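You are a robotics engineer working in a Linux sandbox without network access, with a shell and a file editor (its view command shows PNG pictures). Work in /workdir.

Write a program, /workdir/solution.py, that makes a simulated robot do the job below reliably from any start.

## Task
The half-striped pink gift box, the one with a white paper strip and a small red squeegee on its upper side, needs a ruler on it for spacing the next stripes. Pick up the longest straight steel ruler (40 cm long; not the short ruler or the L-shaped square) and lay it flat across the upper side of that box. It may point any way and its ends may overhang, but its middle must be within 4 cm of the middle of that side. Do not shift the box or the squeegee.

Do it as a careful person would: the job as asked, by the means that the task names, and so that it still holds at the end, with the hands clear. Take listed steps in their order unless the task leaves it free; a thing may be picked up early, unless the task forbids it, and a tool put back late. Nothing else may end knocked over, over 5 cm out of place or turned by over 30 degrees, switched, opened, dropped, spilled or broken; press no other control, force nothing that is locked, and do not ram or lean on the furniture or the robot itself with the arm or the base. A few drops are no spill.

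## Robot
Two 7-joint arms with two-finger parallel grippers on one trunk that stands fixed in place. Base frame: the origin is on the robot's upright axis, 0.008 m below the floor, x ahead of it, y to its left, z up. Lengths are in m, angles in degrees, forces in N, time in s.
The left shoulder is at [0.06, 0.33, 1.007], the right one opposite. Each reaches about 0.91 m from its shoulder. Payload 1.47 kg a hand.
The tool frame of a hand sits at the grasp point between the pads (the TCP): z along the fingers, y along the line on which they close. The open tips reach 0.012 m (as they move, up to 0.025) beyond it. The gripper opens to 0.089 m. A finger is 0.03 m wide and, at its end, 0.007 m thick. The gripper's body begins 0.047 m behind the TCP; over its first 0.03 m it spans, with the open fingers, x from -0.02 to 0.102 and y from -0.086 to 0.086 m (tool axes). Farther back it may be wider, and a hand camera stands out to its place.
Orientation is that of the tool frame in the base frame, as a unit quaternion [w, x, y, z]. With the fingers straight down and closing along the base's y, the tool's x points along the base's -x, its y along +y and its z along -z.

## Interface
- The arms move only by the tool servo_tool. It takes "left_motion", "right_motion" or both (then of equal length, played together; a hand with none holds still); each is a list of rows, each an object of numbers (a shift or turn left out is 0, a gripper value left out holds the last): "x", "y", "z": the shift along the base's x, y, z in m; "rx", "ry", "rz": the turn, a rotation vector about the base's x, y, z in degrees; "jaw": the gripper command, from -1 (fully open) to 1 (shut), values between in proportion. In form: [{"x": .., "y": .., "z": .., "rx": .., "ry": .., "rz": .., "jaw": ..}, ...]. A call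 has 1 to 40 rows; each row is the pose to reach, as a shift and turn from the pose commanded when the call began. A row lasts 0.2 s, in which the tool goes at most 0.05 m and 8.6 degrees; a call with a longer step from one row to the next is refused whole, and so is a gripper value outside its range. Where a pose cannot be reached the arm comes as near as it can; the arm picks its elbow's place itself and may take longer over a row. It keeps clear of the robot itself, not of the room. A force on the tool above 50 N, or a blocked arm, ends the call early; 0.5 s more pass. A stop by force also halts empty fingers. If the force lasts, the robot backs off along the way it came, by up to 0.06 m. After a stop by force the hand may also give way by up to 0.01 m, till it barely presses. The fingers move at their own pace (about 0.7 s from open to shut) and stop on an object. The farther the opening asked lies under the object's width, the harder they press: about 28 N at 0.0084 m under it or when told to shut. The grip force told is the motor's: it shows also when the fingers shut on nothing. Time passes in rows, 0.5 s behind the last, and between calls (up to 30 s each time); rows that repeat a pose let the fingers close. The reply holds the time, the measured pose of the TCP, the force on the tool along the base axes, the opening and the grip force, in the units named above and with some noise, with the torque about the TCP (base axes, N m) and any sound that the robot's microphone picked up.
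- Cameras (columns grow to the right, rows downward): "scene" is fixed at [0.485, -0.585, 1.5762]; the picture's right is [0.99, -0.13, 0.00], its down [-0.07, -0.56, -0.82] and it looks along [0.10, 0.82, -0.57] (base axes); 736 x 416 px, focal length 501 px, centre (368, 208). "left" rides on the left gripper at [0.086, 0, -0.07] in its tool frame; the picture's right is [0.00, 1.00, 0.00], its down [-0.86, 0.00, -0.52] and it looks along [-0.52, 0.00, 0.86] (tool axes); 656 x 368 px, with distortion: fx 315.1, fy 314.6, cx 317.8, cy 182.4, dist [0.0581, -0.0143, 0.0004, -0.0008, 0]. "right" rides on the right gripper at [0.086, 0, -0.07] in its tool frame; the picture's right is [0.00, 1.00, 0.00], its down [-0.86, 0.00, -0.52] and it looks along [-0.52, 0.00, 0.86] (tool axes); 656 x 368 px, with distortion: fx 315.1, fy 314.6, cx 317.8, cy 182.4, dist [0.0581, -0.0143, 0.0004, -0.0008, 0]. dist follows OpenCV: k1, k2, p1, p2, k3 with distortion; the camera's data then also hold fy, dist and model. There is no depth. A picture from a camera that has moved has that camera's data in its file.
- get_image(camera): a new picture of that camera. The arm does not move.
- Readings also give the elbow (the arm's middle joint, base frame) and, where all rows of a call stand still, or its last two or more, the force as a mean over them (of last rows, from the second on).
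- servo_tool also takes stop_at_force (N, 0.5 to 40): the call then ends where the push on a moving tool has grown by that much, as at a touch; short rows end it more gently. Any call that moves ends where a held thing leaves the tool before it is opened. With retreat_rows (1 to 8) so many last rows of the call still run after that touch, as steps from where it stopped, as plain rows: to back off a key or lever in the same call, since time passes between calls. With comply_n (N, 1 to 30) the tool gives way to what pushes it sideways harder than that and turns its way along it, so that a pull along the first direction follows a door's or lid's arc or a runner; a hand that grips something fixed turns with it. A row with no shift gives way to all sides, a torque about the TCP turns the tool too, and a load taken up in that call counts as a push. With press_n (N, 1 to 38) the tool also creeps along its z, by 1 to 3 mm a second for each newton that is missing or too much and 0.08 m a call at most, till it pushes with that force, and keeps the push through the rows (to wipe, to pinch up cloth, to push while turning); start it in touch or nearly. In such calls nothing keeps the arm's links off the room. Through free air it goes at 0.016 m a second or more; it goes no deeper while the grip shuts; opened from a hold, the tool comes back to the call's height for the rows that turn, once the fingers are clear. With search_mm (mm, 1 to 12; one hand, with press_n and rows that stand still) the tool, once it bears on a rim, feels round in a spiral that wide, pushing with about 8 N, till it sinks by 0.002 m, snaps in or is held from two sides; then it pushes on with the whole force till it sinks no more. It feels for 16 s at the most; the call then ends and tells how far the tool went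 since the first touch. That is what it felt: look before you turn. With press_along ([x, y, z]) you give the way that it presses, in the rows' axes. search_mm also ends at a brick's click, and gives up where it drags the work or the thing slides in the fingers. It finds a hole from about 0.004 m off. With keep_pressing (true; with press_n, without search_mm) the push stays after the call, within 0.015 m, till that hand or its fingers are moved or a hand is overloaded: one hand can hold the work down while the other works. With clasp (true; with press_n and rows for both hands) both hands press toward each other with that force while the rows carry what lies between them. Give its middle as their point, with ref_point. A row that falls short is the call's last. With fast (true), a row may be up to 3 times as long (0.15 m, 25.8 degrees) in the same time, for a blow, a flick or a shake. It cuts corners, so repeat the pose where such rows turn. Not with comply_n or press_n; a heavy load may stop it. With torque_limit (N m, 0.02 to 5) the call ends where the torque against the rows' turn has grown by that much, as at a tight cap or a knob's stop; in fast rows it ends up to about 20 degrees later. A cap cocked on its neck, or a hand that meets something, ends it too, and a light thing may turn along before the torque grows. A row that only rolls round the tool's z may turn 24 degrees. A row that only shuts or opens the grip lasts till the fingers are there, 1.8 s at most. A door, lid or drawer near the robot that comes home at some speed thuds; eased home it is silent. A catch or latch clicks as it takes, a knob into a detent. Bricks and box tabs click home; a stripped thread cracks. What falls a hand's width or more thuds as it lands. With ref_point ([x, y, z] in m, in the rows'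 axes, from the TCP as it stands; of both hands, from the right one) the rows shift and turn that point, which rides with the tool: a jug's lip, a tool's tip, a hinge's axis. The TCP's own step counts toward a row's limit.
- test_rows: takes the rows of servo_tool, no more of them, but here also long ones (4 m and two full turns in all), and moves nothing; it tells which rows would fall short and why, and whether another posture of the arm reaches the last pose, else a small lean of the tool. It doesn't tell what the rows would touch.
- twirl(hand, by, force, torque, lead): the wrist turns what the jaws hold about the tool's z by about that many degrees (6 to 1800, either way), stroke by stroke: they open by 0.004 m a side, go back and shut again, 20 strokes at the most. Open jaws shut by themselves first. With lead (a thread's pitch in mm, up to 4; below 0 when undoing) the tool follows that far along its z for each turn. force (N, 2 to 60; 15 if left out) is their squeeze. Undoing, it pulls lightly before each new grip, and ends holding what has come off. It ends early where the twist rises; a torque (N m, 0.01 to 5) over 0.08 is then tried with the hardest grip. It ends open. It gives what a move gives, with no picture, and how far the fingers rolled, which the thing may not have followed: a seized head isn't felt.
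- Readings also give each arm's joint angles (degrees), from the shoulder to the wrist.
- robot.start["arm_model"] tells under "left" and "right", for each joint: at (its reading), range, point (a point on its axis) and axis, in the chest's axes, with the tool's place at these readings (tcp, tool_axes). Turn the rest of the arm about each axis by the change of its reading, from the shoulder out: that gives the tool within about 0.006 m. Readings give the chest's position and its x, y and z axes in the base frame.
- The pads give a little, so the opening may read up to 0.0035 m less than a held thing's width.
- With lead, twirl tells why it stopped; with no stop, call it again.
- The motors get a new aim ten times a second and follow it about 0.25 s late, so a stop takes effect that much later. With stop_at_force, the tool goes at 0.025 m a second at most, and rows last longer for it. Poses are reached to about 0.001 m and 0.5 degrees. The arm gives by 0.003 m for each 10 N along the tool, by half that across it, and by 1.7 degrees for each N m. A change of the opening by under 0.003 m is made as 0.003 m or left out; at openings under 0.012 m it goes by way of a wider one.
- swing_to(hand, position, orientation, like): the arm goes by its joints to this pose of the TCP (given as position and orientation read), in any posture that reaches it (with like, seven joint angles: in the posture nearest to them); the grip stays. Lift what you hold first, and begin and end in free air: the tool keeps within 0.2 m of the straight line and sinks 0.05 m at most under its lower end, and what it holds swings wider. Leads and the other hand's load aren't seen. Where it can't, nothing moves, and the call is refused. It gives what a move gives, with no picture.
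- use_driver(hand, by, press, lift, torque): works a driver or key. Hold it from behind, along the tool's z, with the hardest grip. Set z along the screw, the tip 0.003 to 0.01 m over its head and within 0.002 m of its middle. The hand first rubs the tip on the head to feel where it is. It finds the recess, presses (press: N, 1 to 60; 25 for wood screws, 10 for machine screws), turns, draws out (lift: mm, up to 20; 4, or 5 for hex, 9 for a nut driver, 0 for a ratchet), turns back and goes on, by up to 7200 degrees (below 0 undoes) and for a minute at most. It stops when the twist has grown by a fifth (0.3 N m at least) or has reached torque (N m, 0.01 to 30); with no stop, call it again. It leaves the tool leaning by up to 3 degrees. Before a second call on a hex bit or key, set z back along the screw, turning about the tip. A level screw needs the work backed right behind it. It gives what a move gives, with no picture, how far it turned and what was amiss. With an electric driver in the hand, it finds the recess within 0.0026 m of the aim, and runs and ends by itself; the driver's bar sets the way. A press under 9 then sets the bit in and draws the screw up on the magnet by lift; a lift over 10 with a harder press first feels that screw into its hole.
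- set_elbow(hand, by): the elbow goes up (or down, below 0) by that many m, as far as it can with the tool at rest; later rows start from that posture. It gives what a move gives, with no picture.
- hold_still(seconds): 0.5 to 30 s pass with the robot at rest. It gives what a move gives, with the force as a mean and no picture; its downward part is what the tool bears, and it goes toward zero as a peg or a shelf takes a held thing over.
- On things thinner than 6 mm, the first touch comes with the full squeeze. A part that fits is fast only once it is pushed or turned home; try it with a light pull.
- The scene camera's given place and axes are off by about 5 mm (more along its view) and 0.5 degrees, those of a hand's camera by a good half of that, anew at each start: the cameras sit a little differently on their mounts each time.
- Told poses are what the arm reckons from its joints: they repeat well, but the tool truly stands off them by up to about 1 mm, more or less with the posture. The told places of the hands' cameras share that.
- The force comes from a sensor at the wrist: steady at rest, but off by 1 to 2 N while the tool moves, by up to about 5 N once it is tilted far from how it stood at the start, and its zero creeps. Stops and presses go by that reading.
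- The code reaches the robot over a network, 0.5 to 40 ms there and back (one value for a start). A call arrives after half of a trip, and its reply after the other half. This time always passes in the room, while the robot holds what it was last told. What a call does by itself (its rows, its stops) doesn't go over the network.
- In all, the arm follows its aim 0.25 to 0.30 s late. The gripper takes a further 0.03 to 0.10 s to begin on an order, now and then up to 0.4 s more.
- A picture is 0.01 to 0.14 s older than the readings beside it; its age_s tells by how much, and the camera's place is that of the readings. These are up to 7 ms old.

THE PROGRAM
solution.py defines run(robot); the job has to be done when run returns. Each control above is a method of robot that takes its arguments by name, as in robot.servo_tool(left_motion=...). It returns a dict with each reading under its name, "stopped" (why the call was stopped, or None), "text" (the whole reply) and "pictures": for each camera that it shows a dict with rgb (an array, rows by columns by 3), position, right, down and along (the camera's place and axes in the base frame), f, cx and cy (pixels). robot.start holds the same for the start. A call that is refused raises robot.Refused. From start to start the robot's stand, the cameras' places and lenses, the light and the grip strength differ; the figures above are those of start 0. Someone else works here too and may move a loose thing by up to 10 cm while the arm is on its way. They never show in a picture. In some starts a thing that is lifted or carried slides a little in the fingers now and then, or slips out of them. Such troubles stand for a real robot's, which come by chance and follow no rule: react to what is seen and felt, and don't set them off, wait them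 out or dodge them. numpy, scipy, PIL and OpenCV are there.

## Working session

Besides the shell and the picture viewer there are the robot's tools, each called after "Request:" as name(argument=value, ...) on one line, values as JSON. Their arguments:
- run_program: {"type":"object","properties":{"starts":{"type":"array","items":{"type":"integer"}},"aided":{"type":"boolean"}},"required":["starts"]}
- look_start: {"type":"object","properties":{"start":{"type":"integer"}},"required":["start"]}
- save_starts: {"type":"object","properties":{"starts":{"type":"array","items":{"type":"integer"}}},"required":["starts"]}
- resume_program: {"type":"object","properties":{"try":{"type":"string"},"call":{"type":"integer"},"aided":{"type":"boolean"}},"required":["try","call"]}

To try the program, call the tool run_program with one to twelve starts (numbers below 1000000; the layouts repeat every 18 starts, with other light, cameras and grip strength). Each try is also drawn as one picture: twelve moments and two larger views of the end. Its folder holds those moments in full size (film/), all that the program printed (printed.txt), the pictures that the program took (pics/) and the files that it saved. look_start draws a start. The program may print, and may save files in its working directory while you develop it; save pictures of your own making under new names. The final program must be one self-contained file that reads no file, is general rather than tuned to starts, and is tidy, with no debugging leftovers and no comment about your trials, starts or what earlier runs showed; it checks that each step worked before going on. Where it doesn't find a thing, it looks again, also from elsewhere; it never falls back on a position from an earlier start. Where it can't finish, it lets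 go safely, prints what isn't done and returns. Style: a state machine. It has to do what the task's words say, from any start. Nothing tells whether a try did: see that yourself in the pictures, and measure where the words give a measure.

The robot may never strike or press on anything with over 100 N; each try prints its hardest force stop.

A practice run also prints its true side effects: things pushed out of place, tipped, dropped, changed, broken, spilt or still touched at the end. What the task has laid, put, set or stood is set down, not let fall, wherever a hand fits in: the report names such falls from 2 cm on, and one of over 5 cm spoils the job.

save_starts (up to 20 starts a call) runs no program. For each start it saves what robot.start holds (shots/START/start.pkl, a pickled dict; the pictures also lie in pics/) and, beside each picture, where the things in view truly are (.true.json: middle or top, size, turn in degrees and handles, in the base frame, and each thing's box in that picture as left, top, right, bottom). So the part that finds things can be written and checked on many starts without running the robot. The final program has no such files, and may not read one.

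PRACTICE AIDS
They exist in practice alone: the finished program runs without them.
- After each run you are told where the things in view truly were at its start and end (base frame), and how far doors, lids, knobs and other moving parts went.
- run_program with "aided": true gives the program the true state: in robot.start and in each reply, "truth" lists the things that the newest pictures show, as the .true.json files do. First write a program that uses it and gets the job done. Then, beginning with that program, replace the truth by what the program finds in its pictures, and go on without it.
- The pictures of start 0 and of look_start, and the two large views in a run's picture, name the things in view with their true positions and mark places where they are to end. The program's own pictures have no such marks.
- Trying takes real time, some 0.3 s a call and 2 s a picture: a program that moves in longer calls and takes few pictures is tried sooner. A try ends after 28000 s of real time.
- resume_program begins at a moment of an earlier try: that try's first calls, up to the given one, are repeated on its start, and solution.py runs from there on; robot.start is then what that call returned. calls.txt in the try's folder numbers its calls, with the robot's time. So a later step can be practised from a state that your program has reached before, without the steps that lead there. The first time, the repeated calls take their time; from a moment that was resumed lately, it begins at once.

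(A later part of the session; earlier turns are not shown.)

Request:
run_program(starts=[73150,73151,73152,73153,73154,73155,73156,73157,73158])

```text
start 73150: the program ran to its end; ended at 106 s after 64 calls; force stops 0; side effects: none; picture: runs/017_start73150/film.png
truly, at the start (base frame, m): long steel ruler middle [0.756, -0.016, 0.807], turned -167.0 degrees; gift box upper side top [0.641, 0.175, 1.077], turned -63.0 degrees; glued strip end middle [0.449, 0.251, 1.037], its own corners [[0.424, 0.239, 1.025], [0.473, 0.263, 1.025], [0.473, 0.263, 1.05], [0.424, 0.239, 1.05]], 38% lying open; glued strip end middle [0.451, 0.252, 0.983], its own corners [[0.428, 0.24, 0.97], [0.473, 0.263, 0.97], [0.473, 0.263, 0.995], [0.428, 0.24, 0.995]], 38% lying open; glued strip middle [0.576, 0.3, 1.077], its own corners [[0.736, 0.392, 1.075], [0.405, 0.23, 1.076], [0.416, 0.208, 1.076], [0.746, 0.37, 1.075]], 100% lying open; glued strip end middle [0.447, 0.25, 0.928], its own corners [[0.421, 0.237, 0.916], [0.473, 0.263, 0.916], [0.473, 0.263, 0.941], [0.421, 0.237, 0.941]], 42% lying open; red squeegee middle [0.626, 0.301, 1.08], turned -63.0 degrees; glued strip end middle [0.449, 0.251, 0.874], its own corners [[0.424, 0.238, 0.861], [0.473, 0.263, 0.861], [0.473, 0.263, 0.886], [0.424, 0.238, 0.886]], 34% lying open; half-striped gift box middle [0.631, 0.193, 0.941], turned -63.0 degrees; glued strip end middle [0.695, 0.376, 1.037], its own corners [[0.668, 0.362, 1.025], [0.722, 0.39, 1.025], [0.722, 0.39, 1.05], [0.668, 0.362, 1.05]], 42% lying open
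truly, at the end (base frame, m): long steel ruler middle [0.627, 0.188, 1.078], turned -154.0 degrees; gift box upper side top [0.641, 0.175, 1.077], turned -63.0 degrees; glued strip end middle [0.449, 0.251, 1.037], its own corners [[0.424, 0.239, 1.025], [0.473, 0.263, 1.025], [0.473, 0.263, 1.05], [0.424, 0.239, 1.05]], 38% lying open; glued strip end middle [0.451, 0.252, 0.983], its own corners [[0.428, 0.24, 0.97], [0.473, 0.263, 0.97], [0.473, 0.263, 0.995], [0.428, 0.24, 0.995]], 38% lying open; glued strip end middle [0.447, 0.25, 0.928], its own corners [[0.421, 0.237, 0.916], [0.473, 0.263, 0.916], [0.473, 0.263, 0.941], [0.421, 0.237, 0.941]], 42% lying open; glued strip middle [0.576, 0.3, 1.077], its own corners [[0.736, 0.392, 1.076], [0.405, 0.231, 1.076], [0.416, 0.209, 1.076], [0.746, 0.37, 1.075]], 100% lying open; glued strip end middle [0.449, 0.251, 0.874], its own corners [[0.424, 0.238, 0.861], [0.473, 0.263, 0.861], [0.473, 0.263, 0.886], [0.424, 0.238, 0.886]], 34% lying open; half-striped gift box middle [0.631, 0.193, 0.941], turned -63.0 degrees; red squeegee middle [0.626, 0.3, 1.08], turned -63.0 degrees; paper offcut middle [0.681, 0.024, 0.805], its own corners [[0.69, 0.047, 0.805], [0.657, 0.021, 0.805], [0.672, 0.002, 0.805], [0.705, 0.028, 0.805]], 100% lying open
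truly, parts that move: tool drawer slides from 0 (shut) to 300 (open) mm: 0 at the start, 0 to 0 on the way, 0 at the end
Done: the ruler lies on the box, 0.5 cm from the middle of its upper side.

start 73151: the program ran to its end; ended at 104 s after 64 calls; force stops 0; side effects: none; picture: runs/017_start73151/film.png
truly, at the start (base frame, m): long steel ruler middle [0.753, -0.025, 0.81], turned -169.0 degrees; gift box upper side top [0.645, 0.17, 1.08], turned -65.0 degrees; glued strip end middle [0.457, 0.254, 1.04], its own corners [[0.432, 0.243, 1.027], [0.482, 0.265, 1.027], [0.482, 0.265, 1.052], [0.432, 0.243, 1.052]], 38% lying open; glued strip end middle [0.458, 0.255, 0.985], its own corners [[0.435, 0.244, 0.973], [0.482, 0.265, 0.973], [0.482, 0.265, 0.998], [0.435, 0.244, 0.998]], 38% lying open; glued strip middle [0.585, 0.298, 1.079], its own corners [[0.749, 0.384, 1.078], [0.412, 0.235, 1.078], [0.422, 0.212, 1.078], [0.759, 0.361, 1.078]], 100% lying open; glued strip end middle [0.455, 0.253, 0.931], its own corners [[0.428, 0.24, 0.918], [0.482, 0.265, 0.918], [0.482, 0.265, 0.943], [0.428, 0.24, 0.943]], 42% lying open; red squeegee middle [0.636, 0.296, 1.083], turned -65.0 degrees; glued strip end middle [0.457, 0.254, 0.876], its own corners [[0.432, 0.242, 0.864], [0.482, 0.265, 0.864], [0.482, 0.265, 0.889], [0.432, 0.242, 0.889]], 34% lying open; half-striped gift box middle [0.637, 0.189, 0.944], turned -65.0 degrees
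truly, at the end (base frame, m): long steel ruler middle [0.634, 0.17, 1.08], turned -156.0 degrees; gift box upper side top [0.645, 0.17, 1.08], turned -65.0 degrees; glued strip end middle [0.457, 0.254, 1.04], its own corners [[0.431, 0.242, 1.027], [0.482, 0.265, 1.027], [0.482, 0.265, 1.052], [0.432, 0.242, 1.052]], 38% lying open; glued strip end middle [0.458, 0.254, 0.985], its own corners [[0.435, 0.244, 0.973], [0.482, 0.265, 0.973], [0.482, 0.265, 0.998], [0.435, 0.244, 0.998]], 38% lying open; glued strip end middle [0.455, 0.253, 0.931], its own corners [[0.428, 0.24, 0.918], [0.482, 0.265, 0.918], [0.482, 0.265, 0.943], [0.428, 0.24, 0.943]], 42% lying open; glued strip middle [0.585, 0.298, 1.079], its own corners [[0.749, 0.384, 1.078], [0.412, 0.235, 1.078], [0.422, 0.212, 1.078], [0.759, 0.361, 1.078]], 100% lying open; red squeegee middle [0.636, 0.296, 1.083], turned -65.0 degrees; glued strip end middle [0.457, 0.254, 0.876], its own corners [[0.432, 0.242, 0.864], [0.482, 0.265, 0.864], [0.482, 0.265, 0.889], [0.432, 0.242, 0.889]], 34% lying open; half-striped gift box middle [0.637, 0.189, 0.944], turned -65.0 degrees; paper offcut middle [0.68, 0.018, 0.807], its own corners [[0.69, 0.041, 0.807], [0.656, 0.016, 0.807], [0.671, -0.004, 0.807], [0.704, 0.021, 0.807]], 100% lying open; paper scrap middle [0.452, -0.279, 0.807], its own corners [[0.463, -0.268, 0.807], [0.438, -0.273, 0.807], [0.441, -0.289, 0.807], [0.466, -0.284, 0.807]], 100% lying open
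truly, parts that move: tool drawer slides from 0 (shut) to 300 (open) mm: 0 at the start, 0 to 0 on the way, 0 at the end
Done: the ruler lies on the box, 1.9 cm from the middle of its upper side.

start 73152: the program ran to its end; ended at 111 s after 71 calls; force stops 0; side effects: none; picture: runs/017_start73152/film.png
truly, at the start (base frame, m): long steel ruler middle [0.755, 0.027, 0.795], turned -170.0 degrees; gift box upper side top [0.651, 0.224, 1.065], turned -66.0 degrees; glued strip end middle [0.464, 0.312, 1.025], its own corners [[0.438, 0.301, 1.012], [0.489, 0.323, 1.012], [0.489, 0.323, 1.037], [0.439, 0.301, 1.037]], 38% lying open; glued strip end middle [0.466, 0.313, 0.97], its own corners [[0.442, 0.302, 0.958], [0.489, 0.323, 0.958], [0.489, 0.323, 0.983], [0.442, 0.302, 0.983]], 38% lying open; glued strip middle [0.593, 0.354, 1.064], its own corners [[0.759, 0.436, 1.063], [0.419, 0.294, 1.063], [0.428, 0.271, 1.063], [0.768, 0.413, 1.063]], 100% lying open; glued strip end middle [0.462, 0.311, 0.916], its own corners [[0.435, 0.299, 0.903], [0.489, 0.323, 0.903], [0.489, 0.323, 0.928], [0.435, 0.299, 0.928]], 42% lying open; red squeegee middle [0.644, 0.351, 1.067], turned -66.0 degrees; glued strip end middle [0.464, 0.312, 0.861], its own corners [[0.439, 0.301, 0.849], [0.489, 0.323, 0.849], [0.489, 0.323, 0.874], [0.439, 0.301, 0.874]], 34% lying open; half-striped gift box middle [0.643, 0.243, 0.929], turned -66.0 degrees
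truly, at the end (base frame, m): long steel ruler middle [0.636, 0.232, 1.065], turned -156.0 degrees; gift box upper side top [0.651, 0.224, 1.065], turned -66.0 degrees; glued strip end middle [0.464, 0.312, 1.025], its own corners [[0.438, 0.301, 1.012], [0.489, 0.323, 1.012], [0.489, 0.323, 1.037], [0.438, 0.301, 1.037]], 38% lying open; glued strip end middle [0.466, 0.312, 0.97], its own corners [[0.442, 0.302, 0.958], [0.489, 0.323, 0.958], [0.489, 0.323, 0.983], [0.442, 0.302, 0.983]], 38% lying open; glued strip end middle [0.462, 0.311, 0.916], its own corners [[0.435, 0.299, 0.903], [0.489, 0.323, 0.903], [0.489, 0.323, 0.928], [0.435, 0.299, 0.928]], 42% lying open; glued strip middle [0.593, 0.354, 1.064], its own corners [[0.759, 0.436, 1.063], [0.419, 0.294, 1.063], [0.428, 0.271, 1.063], [0.768, 0.413, 1.063]], 100% lying open; glued strip end middle [0.464, 0.312, 0.861], its own corners [[0.439, 0.301, 0.849], [0.489, 0.323, 0.849], [0.489, 0.323, 0.874], [0.439, 0.301, 0.874]], 34% lying open; half-striped gift box middle [0.643, 0.243, 0.929], turned -66.0 degrees; red squeegee middle [0.644, 0.351, 1.067], turned -66.0 degrees; paper offcut middle [0.683, 0.072, 0.792], its own corners [[0.693, 0.094, 0.792], [0.659, 0.07, 0.792], [0.672, 0.05, 0.792], [0.707, 0.074, 0.792]], 100% lying open
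truly, parts that move: tool drawer slides from 0 (shut) to 300 (open) mm: 0 at the start, 0 to 0 on the way, 0 at the end
The ruler sits differently in the fingers; aiming again.
Done: the ruler lies on the box, 1.4 cm from the middle of its upper side.

start 73153: the program ran to its end; ended at 108 s after 64 calls; force stops 0; side effects: none; picture: runs/017_start73153/film.png
truly, at the start (base frame, m): long steel ruler middle [0.758, -0.009, 0.811], turned -174.0 degrees; gift box upper side top [0.668, 0.196, 1.081], turned -70.0 degrees; glued strip end middle [0.488, 0.296, 1.041], its own corners [[0.462, 0.287, 1.028], [0.514, 0.305, 1.028], [0.514, 0.305, 1.053], [0.462, 0.287, 1.053]], 38% lying open; glued strip end middle [0.489, 0.297, 0.986], its own corners [[0.465, 0.288, 0.974], [0.514, 0.305, 0.974], [0.514, 0.305, 0.999], [0.465, 0.288, 0.999]], 38% lying open; glued strip middle [0.62, 0.329, 1.08], its own corners [[0.79, 0.399, 1.078], [0.441, 0.281, 1.079], [0.449, 0.258, 1.079], [0.798, 0.376, 1.078]], 100% lying open; glued strip end middle [0.486, 0.295, 0.932], its own corners [[0.458, 0.285, 0.919], [0.514, 0.305, 0.919], [0.514, 0.305, 0.944], [0.458, 0.285, 0.944]], 42% lying open; red squeegee middle [0.67, 0.322, 1.083], turned -70.0 degrees; paper scrap middle [0.434, -0.234, 0.808], its own corners [[0.446, -0.224, 0.808], [0.421, -0.227, 0.808], [0.423, -0.244, 0.808], [0.448, -0.241, 0.808]], 100% lying open; glued strip end middle [0.488, 0.296, 0.877], its own corners [[0.462, 0.287, 0.865], [0.514, 0.305, 0.865], [0.514, 0.305, 0.89], [0.462, 0.287, 0.89]], 34% lying open
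truly, at the end (base frame, m): long steel ruler middle [0.653, 0.209, 1.081], turned -161.0 degrees; gift box upper side top [0.668, 0.195, 1.081], turned -70.0 degrees; glued strip end middle [0.487, 0.296, 1.041], its own corners [[0.461, 0.287, 1.028], [0.513, 0.305, 1.028], [0.513, 0.305, 1.053], [0.461, 0.287, 1.053]], 38% lying open; glued strip end middle [0.489, 0.296, 0.986], its own corners [[0.465, 0.288, 0.974], [0.514, 0.305, 0.974], [0.513, 0.305, 0.999], [0.465, 0.288, 0.999]], 38% lying open; glued strip end middle [0.486, 0.295, 0.932], its own corners [[0.458, 0.285, 0.919], [0.514, 0.305, 0.919], [0.514, 0.305, 0.944], [0.458, 0.285, 0.944]], 42% lying open; glued strip middle [0.62, 0.329, 1.08], its own corners [[0.79, 0.399, 1.079], [0.441, 0.281, 1.079], [0.449, 0.258, 1.079], [0.798, 0.376, 1.079]], 100% lying open; glued strip end middle [0.488, 0.296, 0.877], its own corners [[0.462, 0.287, 0.865], [0.514, 0.305, 0.865], [0.514, 0.305, 0.89], [0.462, 0.287, 0.89]], 34% lying open; red squeegee middle [0.67, 0.322, 1.083], turned -70.0 degrees; half-striped gift box middle [0.661, 0.215, 0.944], turned -70.0 degrees; paper offcut middle [0.689, 0.041, 0.808], its own corners [[0.701, 0.063, 0.808], [0.665, 0.041, 0.808], [0.677, 0.02, 0.808], [0.713, 0.042, 0.808]], 100% lying open; paper scrap middle [0.434, -0.234, 0.808], its own corners [[0.446, -0.224, 0.808], [0.421, -0.227, 0.808], [0.423, -0.244, 0.808], [0.448, -0.241, 0.808]], 100% lying open
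truly, parts that move: tool drawer slides from 0 (shut) to 300 (open) mm: 0 at the start, 0 to 0 on the way, 0 at the end
Done: the ruler lies on the box, 1.2 cm from the middle of its upper side.

start 73154: the program ran to its end; ended at 133 s after 81 calls; force stops 0; side effects: none; picture: runs/017_start73154/film.png
truly, at the start (base frame, m): long steel ruler middle [0.78, 0.076, 0.794], turned -163.0 degrees; gift box upper side top [0.655, 0.26, 1.064], turned -60.0 degrees; glued strip end middle [0.459, 0.326, 1.024], its own corners [[0.435, 0.312, 1.011], [0.483, 0.339, 1.011], [0.483, 0.339, 1.036], [0.435, 0.312, 1.036]], 38% lying open; glued strip end middle [0.461, 0.326, 0.969], its own corners [[0.439, 0.314, 0.957], [0.483, 0.339, 0.957], [0.483, 0.339, 0.982], [0.439, 0.314, 0.982]], 38% lying open; glued strip middle [0.583, 0.382, 1.063], its own corners [[0.738, 0.482, 1.062], [0.416, 0.303, 1.062], [0.428, 0.281, 1.062], [0.75, 0.461, 1.062]], 100% lying open; glued strip end middle [0.457, 0.324, 0.915], its own corners [[0.432, 0.309, 0.902], [0.483, 0.339, 0.902], [0.483, 0.339, 0.927], [0.432, 0.309, 0.927]], 42% lying open; red squeegee middle [0.634, 0.385, 1.066], turned -60.0 degrees; glued strip end middle [0.459, 0.325, 0.86], its own corners [[0.435, 0.311, 0.848], [0.483, 0.339, 0.848], [0.483, 0.339, 0.873], [0.435, 0.311, 0.873]], 34% lying open
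truly, at the end (base frame, m): long steel ruler middle [0.646, 0.273, 1.064], turned -150.0 degrees; gift box upper side top [0.655, 0.26, 1.064], turned -60.0 degrees; glued strip end middle [0.459, 0.325, 1.024], its own corners [[0.435, 0.312, 1.011], [0.483, 0.339, 1.011], [0.483, 0.339, 1.036], [0.435, 0.312, 1.036]], 38% lying open; glued strip end middle [0.461, 0.326, 0.969], its own corners [[0.439, 0.313, 0.957], [0.483, 0.339, 0.957], [0.483, 0.339, 0.982], [0.439, 0.314, 0.982]], 38% lying open; glued strip end middle [0.457, 0.324, 0.915], its own corners [[0.432, 0.309, 0.902], [0.483, 0.339, 0.902], [0.483, 0.339, 0.927], [0.432, 0.309, 0.927]], 42% lying open; glued strip middle [0.583, 0.382, 1.063], its own corners [[0.738, 0.482, 1.062], [0.416, 0.303, 1.062], [0.428, 0.281, 1.062], [0.75, 0.461, 1.062]], 100% lying open; glued strip end middle [0.459, 0.325, 0.86], its own corners [[0.435, 0.311, 0.848], [0.483, 0.339, 0.848], [0.483, 0.339, 0.873], [0.435, 0.311, 0.873]], 34% lying open; red squeegee middle [0.634, 0.385, 1.066], turned -60.0 degrees; half-striped gift box middle [0.645, 0.277, 0.927], turned -60.0 degrees; paper offcut middle [0.704, 0.112, 0.791], its own corners [[0.712, 0.135, 0.791], [0.68, 0.107, 0.791], [0.696, 0.089, 0.791], [0.728, 0.117, 0.791]], 100% lying open; paper scrap middle [0.504, -0.205, 0.791], its own corners [[0.514, -0.193, 0.791], [0.49, -0.201, 0.791], [0.494, -0.217, 0.791], [0.519, -0.209, 0.791]], 100% lying open
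truly, parts that move: tool drawer slides from 0 (shut) to 300 (open) mm: 0 at the start, 0 to 0 on the way, 0 at the end
Done: the ruler lies on the box, 0.4 cm from the middle of its upper side.

start 73155: the program ran to its end; ended at 132 s after 81 calls; force stops 0; side effects: none; picture: runs/017_start73155/film.png
truly, at the start (base frame, m): long steel ruler middle [0.793, 0.065, 0.799], turned -167.0 degrees; gift box upper side top [0.678, 0.256, 1.069], turned -63.0 degrees; glued strip end middle [0.486, 0.332, 1.029], its own corners [[0.462, 0.32, 1.016], [0.511, 0.344, 1.016], [0.511, 0.344, 1.041], [0.462, 0.32, 1.041]], 38% lying open; glued strip end middle [0.488, 0.333, 0.974], its own corners [[0.466, 0.321, 0.962], [0.511, 0.344, 0.962], [0.511, 0.344, 0.987], [0.466, 0.321, 0.987]], 38% lying open; glued strip middle [0.613, 0.381, 1.068], its own corners [[0.773, 0.473, 1.066], [0.443, 0.312, 1.067], [0.453, 0.29, 1.067], [0.784, 0.451, 1.066]], 100% lying open; glued strip end middle [0.485, 0.331, 0.92], its own corners [[0.458, 0.318, 0.907], [0.511, 0.344, 0.907], [0.511, 0.344, 0.932], [0.458, 0.318, 0.932]], 42% lying open; red squeegee middle [0.664, 0.382, 1.071], turned -63.0 degrees; glued strip end middle [0.487, 0.332, 0.865], its own corners [[0.462, 0.319, 0.853], [0.511, 0.344, 0.853], [0.511, 0.344, 0.878], [0.462, 0.319, 0.878]], 34% lying open
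truly, at the end (base frame, m): long steel ruler middle [0.658, 0.262, 1.069], turned -154.0 degrees; gift box upper side top [0.678, 0.256, 1.069], turned -63.0 degrees; glued strip end middle [0.486, 0.332, 1.029], its own corners [[0.462, 0.32, 1.016], [0.511, 0.344, 1.016], [0.511, 0.344, 1.041], [0.462, 0.32, 1.041]], 38% lying open; glued strip end middle [0.488, 0.333, 0.974], its own corners [[0.466, 0.321, 0.962], [0.511, 0.344, 0.962], [0.511, 0.344, 0.987], [0.466, 0.321, 0.987]], 38% lying open; glued strip end middle [0.485, 0.331, 0.92], its own corners [[0.458, 0.318, 0.907], [0.511, 0.344, 0.907], [0.511, 0.344, 0.932], [0.458, 0.318, 0.932]], 42% lying open; glued strip middle [0.613, 0.381, 1.068], its own corners [[0.773, 0.473, 1.066], [0.443, 0.312, 1.067], [0.453, 0.29, 1.067], [0.784, 0.451, 1.066]], 100% lying open; glued strip end middle [0.487, 0.332, 0.865], its own corners [[0.462, 0.319, 0.853], [0.511, 0.344, 0.853], [0.511, 0.344, 0.878], [0.462, 0.319, 0.878]], 34% lying open; red squeegee middle [0.664, 0.382, 1.071], turned -63.0 degrees; half-striped gift box middle [0.669, 0.274, 0.933], turned -63.0 degrees; paper offcut middle [0.719, 0.105, 0.796], its own corners [[0.728, 0.128, 0.796], [0.695, 0.102, 0.796], [0.71, 0.083, 0.796], [0.743, 0.109, 0.796]], 100% lying open; paper scrap middle [0.502, -0.2, 0.796], its own corners [[0.512, -0.189, 0.796], [0.487, -0.195, 0.796], [0.491, -0.211, 0.796], [0.516, -0.205, 0.796]], 100% lying open
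truly, parts that move: tool drawer slides from 0 (shut) to 300 (open) mm: 0 at the start, 0 to 0 on the way, 0 at the end
Done: the ruler lies on the box, 1.5 cm from the middle of its upper side.

start 73156: the program ran to its end; ended at 106 s after 64 calls; force stops 0; side effects: none; picture: runs/017_start73156/film.png
truly, at the start (base frame, m): long steel ruler middle [0.803, -0.054, 0.808], turned -173.0 degrees; gift box upper side top [0.711, 0.149, 1.078], turned -70.0 degrees; glued strip end middle [0.529, 0.247, 1.038], its own corners [[0.503, 0.237, 1.026], [0.555, 0.256, 1.026], [0.555, 0.256, 1.051], [0.503, 0.237, 1.051]], 38% lying open; glued strip end middle [0.531, 0.247, 0.984], its own corners [[0.507, 0.238, 0.971], [0.555, 0.256, 0.971], [0.555, 0.256, 0.996], [0.507, 0.239, 0.996]], 38% lying open; glued strip end middle [0.527, 0.246, 0.929], its own corners [[0.499, 0.235, 0.917], [0.555, 0.256, 0.917], [0.555, 0.256, 0.942], [0.499, 0.236, 0.942]], 42% lying open; glued strip middle [0.661, 0.281, 1.077], its own corners [[0.83, 0.354, 1.075], [0.483, 0.231, 1.076], [0.491, 0.208, 1.077], [0.838, 0.331, 1.075]], 100% lying open; glued strip end middle [0.529, 0.246, 0.875], its own corners [[0.503, 0.237, 0.862], [0.555, 0.256, 0.862], [0.555, 0.256, 0.887], [0.503, 0.237, 0.887]], 34% lying open; red squeegee middle [0.711, 0.276, 1.081], turned -70.0 degrees
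truly, at the end (base frame, m): long steel ruler middle [0.695, 0.159, 1.078], turned -160.0 degrees; gift box upper side top [0.711, 0.149, 1.078], turned -70.0 degrees; glued strip end middle [0.529, 0.247, 1.038], its own corners [[0.503, 0.237, 1.026], [0.555, 0.256, 1.026], [0.555, 0.256, 1.051], [0.503, 0.237, 1.051]], 38% lying open; glued strip end middle [0.531, 0.247, 0.984], its own corners [[0.507, 0.238, 0.971], [0.555, 0.256, 0.971], [0.555, 0.256, 0.996], [0.507, 0.238, 0.996]], 38% lying open; glued strip end middle [0.527, 0.246, 0.929], its own corners [[0.499, 0.235, 0.917], [0.555, 0.256, 0.917], [0.555, 0.256, 0.942], [0.499, 0.235, 0.942]], 42% lying open; glued strip middle [0.661, 0.281, 1.077], its own corners [[0.83, 0.354, 1.075], [0.483, 0.231, 1.076], [0.491, 0.208, 1.077], [0.838, 0.331, 1.075]], 100% lying open; red squeegee middle [0.711, 0.276, 1.081], turned -70.0 degrees; glued strip end middle [0.529, 0.246, 0.875], its own corners [[0.503, 0.237, 0.862], [0.555, 0.256, 0.862], [0.555, 0.256, 0.887], [0.503, 0.237, 0.887]], 34% lying open; half-striped gift box middle [0.704, 0.168, 0.942], turned -70.0 degrees; paper offcut middle [0.734, -0.005, 0.806], its own corners [[0.746, 0.016, 0.806], [0.71, -0.006, 0.806], [0.723, -0.026, 0.806], [0.758, -0.004, 0.806]], 100% lying open; paper scrap middle [0.484, -0.284, 0.806], its own corners [[0.495, -0.274, 0.806], [0.47, -0.277, 0.805], [0.472, -0.294, 0.805], [0.497, -0.291, 0.806]], 100% lying open
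truly, parts that move: tool drawer slides from 0 (shut) to 300 (open) mm: 0 at the start, 0 to 0 on the way, 0 at the end
Done: the ruler lies on the box, 1.1 cm from the middle of its upper side.

start 73157: the program ran to its end; ended at 136 s after 88 calls; force stops 0; side effects: none; picture: runs/017_start73157/film.png
truly, at the start (base frame, m): long steel ruler middle [0.758, 0.118, 0.8], turned -162.0 degrees; gift box upper side top [0.628, 0.299, 1.07], turned -59.0 degrees; glued strip end middle [0.431, 0.361, 1.03], its own corners [[0.407, 0.346, 1.018], [0.454, 0.375, 1.018], [0.454, 0.375, 1.043], [0.407, 0.346, 1.043]], 38% lying open; glued strip end middle [0.432, 0.361, 0.976], its own corners [[0.411, 0.348, 0.963], [0.454, 0.375, 0.963], [0.454, 0.375, 0.988], [0.411, 0.348, 0.988]], 38% lying open; glued strip middle [0.553, 0.42, 1.069], its own corners [[0.706, 0.523, 1.068], [0.389, 0.337, 1.068], [0.401, 0.316, 1.069], [0.718, 0.502, 1.068]], 100% lying open; glued strip end middle [0.429, 0.359, 0.921], its own corners [[0.404, 0.344, 0.909], [0.454, 0.375, 0.909], [0.454, 0.375, 0.934], [0.404, 0.344, 0.934]], 42% lying open; red squeegee middle [0.604, 0.424, 1.073], turned -59.0 degrees
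truly, at the end (base frame, m): long steel ruler middle [0.622, 0.309, 1.071], turned -148.0 degrees; gift box upper side top [0.628, 0.299, 1.07], turned -59.0 degrees; glued strip end middle [0.431, 0.36, 1.03], its own corners [[0.407, 0.346, 1.018], [0.454, 0.375, 1.018], [0.454, 0.375, 1.043], [0.407, 0.346, 1.043]], 38% lying open; glued strip end middle [0.432, 0.361, 0.976], its own corners [[0.411, 0.348, 0.963], [0.454, 0.375, 0.963], [0.454, 0.375, 0.988], [0.411, 0.348, 0.988]], 38% lying open; glued strip end middle [0.429, 0.359, 0.921], its own corners [[0.404, 0.344, 0.909], [0.454, 0.375, 0.909], [0.454, 0.375, 0.934], [0.404, 0.344, 0.934]], 42% lying open; glued strip middle [0.553, 0.42, 1.069], its own corners [[0.706, 0.523, 1.068], [0.389, 0.337, 1.068], [0.401, 0.316, 1.069], [0.718, 0.502, 1.068]], 100% lying open; red squeegee middle [0.604, 0.424, 1.073], turned -59.0 degrees; half-striped gift box middle [0.617, 0.317, 0.934], turned -59.0 degrees; glued strip end middle [0.431, 0.36, 0.867], its own corners [[0.407, 0.346, 0.854], [0.454, 0.375, 0.854], [0.454, 0.375, 0.879], [0.407, 0.346, 0.879]], 34% lying open; paper offcut middle [0.68, 0.153, 0.798], its own corners [[0.687, 0.176, 0.798], [0.657, 0.147, 0.798], [0.673, 0.13, 0.798], [0.704, 0.158, 0.798]], 100% lying open; paper scrap middle [0.488, -0.169, 0.798], its own corners [[0.497, -0.157, 0.798], [0.473, -0.165, 0.797], [0.478, -0.181, 0.797], [0.502, -0.173, 0.798]], 100% lying open
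truly, parts that move: tool drawer slides from 0 (shut) to 300 (open) mm: 0 at the start, 0 to 0 on the way, 0 at the end
The ruler sits differently in the fingers; aiming again.
Done: the ruler lies on the box, 1.0 cm from the middle of its upper side.

start 73158: the program ran to its end; ended at 105 s after 64 calls; force stops 0; side effects: none; picture: runs/017_start73158/film.png
truly, at the start (base frame, m): long steel ruler middle [0.742, -0.087, 0.796], turned -171.0 degrees; gift box upper side top [0.642, 0.112, 1.066], turned -68.0 degrees; glued strip end middle [0.456, 0.203, 1.026], its own corners [[0.431, 0.193, 1.014], [0.482, 0.214, 1.014], [0.482, 0.214, 1.039], [0.431, 0.193, 1.039]], 38% lying open; glued strip end middle [0.458, 0.204, 0.972], its own corners [[0.435, 0.194, 0.959], [0.482, 0.214, 0.959], [0.482, 0.214, 0.984], [0.435, 0.194, 0.984]], 38% lying open; glued strip middle [0.587, 0.243, 1.065], its own corners [[0.753, 0.322, 1.063], [0.411, 0.186, 1.064], [0.42, 0.163, 1.064], [0.762, 0.299, 1.063]], 100% lying open; glued strip end middle [0.455, 0.202, 0.917], its own corners [[0.427, 0.191, 0.905], [0.482, 0.214, 0.905], [0.482, 0.214, 0.93], [0.427, 0.191, 0.93]], 42% lying open; red squeegee middle [0.637, 0.239, 1.069], turned -67.0 degrees
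truly, at the end (base frame, m): long steel ruler middle [0.625, 0.125, 1.066], turned -158.0 degrees; gift box upper side top [0.642, 0.112, 1.066], turned -68.0 degrees; glued strip end middle [0.456, 0.203, 1.026], its own corners [[0.431, 0.193, 1.014], [0.482, 0.213, 1.014], [0.482, 0.213, 1.039], [0.431, 0.193, 1.039]], 38% lying open; glued strip end middle [0.458, 0.204, 0.972], its own corners [[0.435, 0.194, 0.959], [0.482, 0.213, 0.959], [0.482, 0.213, 0.984], [0.435, 0.194, 0.984]], 38% lying open; glued strip end middle [0.455, 0.202, 0.917], its own corners [[0.427, 0.191, 0.905], [0.482, 0.213, 0.905], [0.482, 0.213, 0.93], [0.427, 0.191, 0.93]], 42% lying open; glued strip middle [0.587, 0.243, 1.065], its own corners [[0.753, 0.322, 1.063], [0.411, 0.186, 1.064], [0.42, 0.163, 1.064], [0.762, 0.299, 1.063]], 100% lying open; glued strip end middle [0.457, 0.203, 0.863], its own corners [[0.431, 0.192, 0.85], [0.482, 0.213, 0.85], [0.482, 0.213, 0.875], [0.431, 0.192, 0.875]], 34% lying open; red squeegee middle [0.637, 0.239, 1.069], turned -67.0 degrees; half-striped gift box middle [0.634, 0.131, 0.93], turned -68.0 degrees; paper offcut middle [0.671, -0.041, 0.794], its own corners [[0.682, -0.019, 0.793], [0.647, -0.043, 0.793], [0.66, -0.062, 0.793], [0.695, -0.039, 0.793]], 100% lying open; paper scrap middle [0.431, -0.329, 0.794], its own corners [[0.442, -0.318, 0.793], [0.417, -0.322, 0.793], [0.42, -0.339, 0.793], [0.445, -0.335, 0.794]], 100% lying open
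truly, parts that move: tool drawer slides from 0 (shut) to 300 (open) mm: 0 at the start, 0 to 0 on the way, 0 at the end
Done: the ruler lies on the box, 1.2 cm from the middle of its upper side.
```

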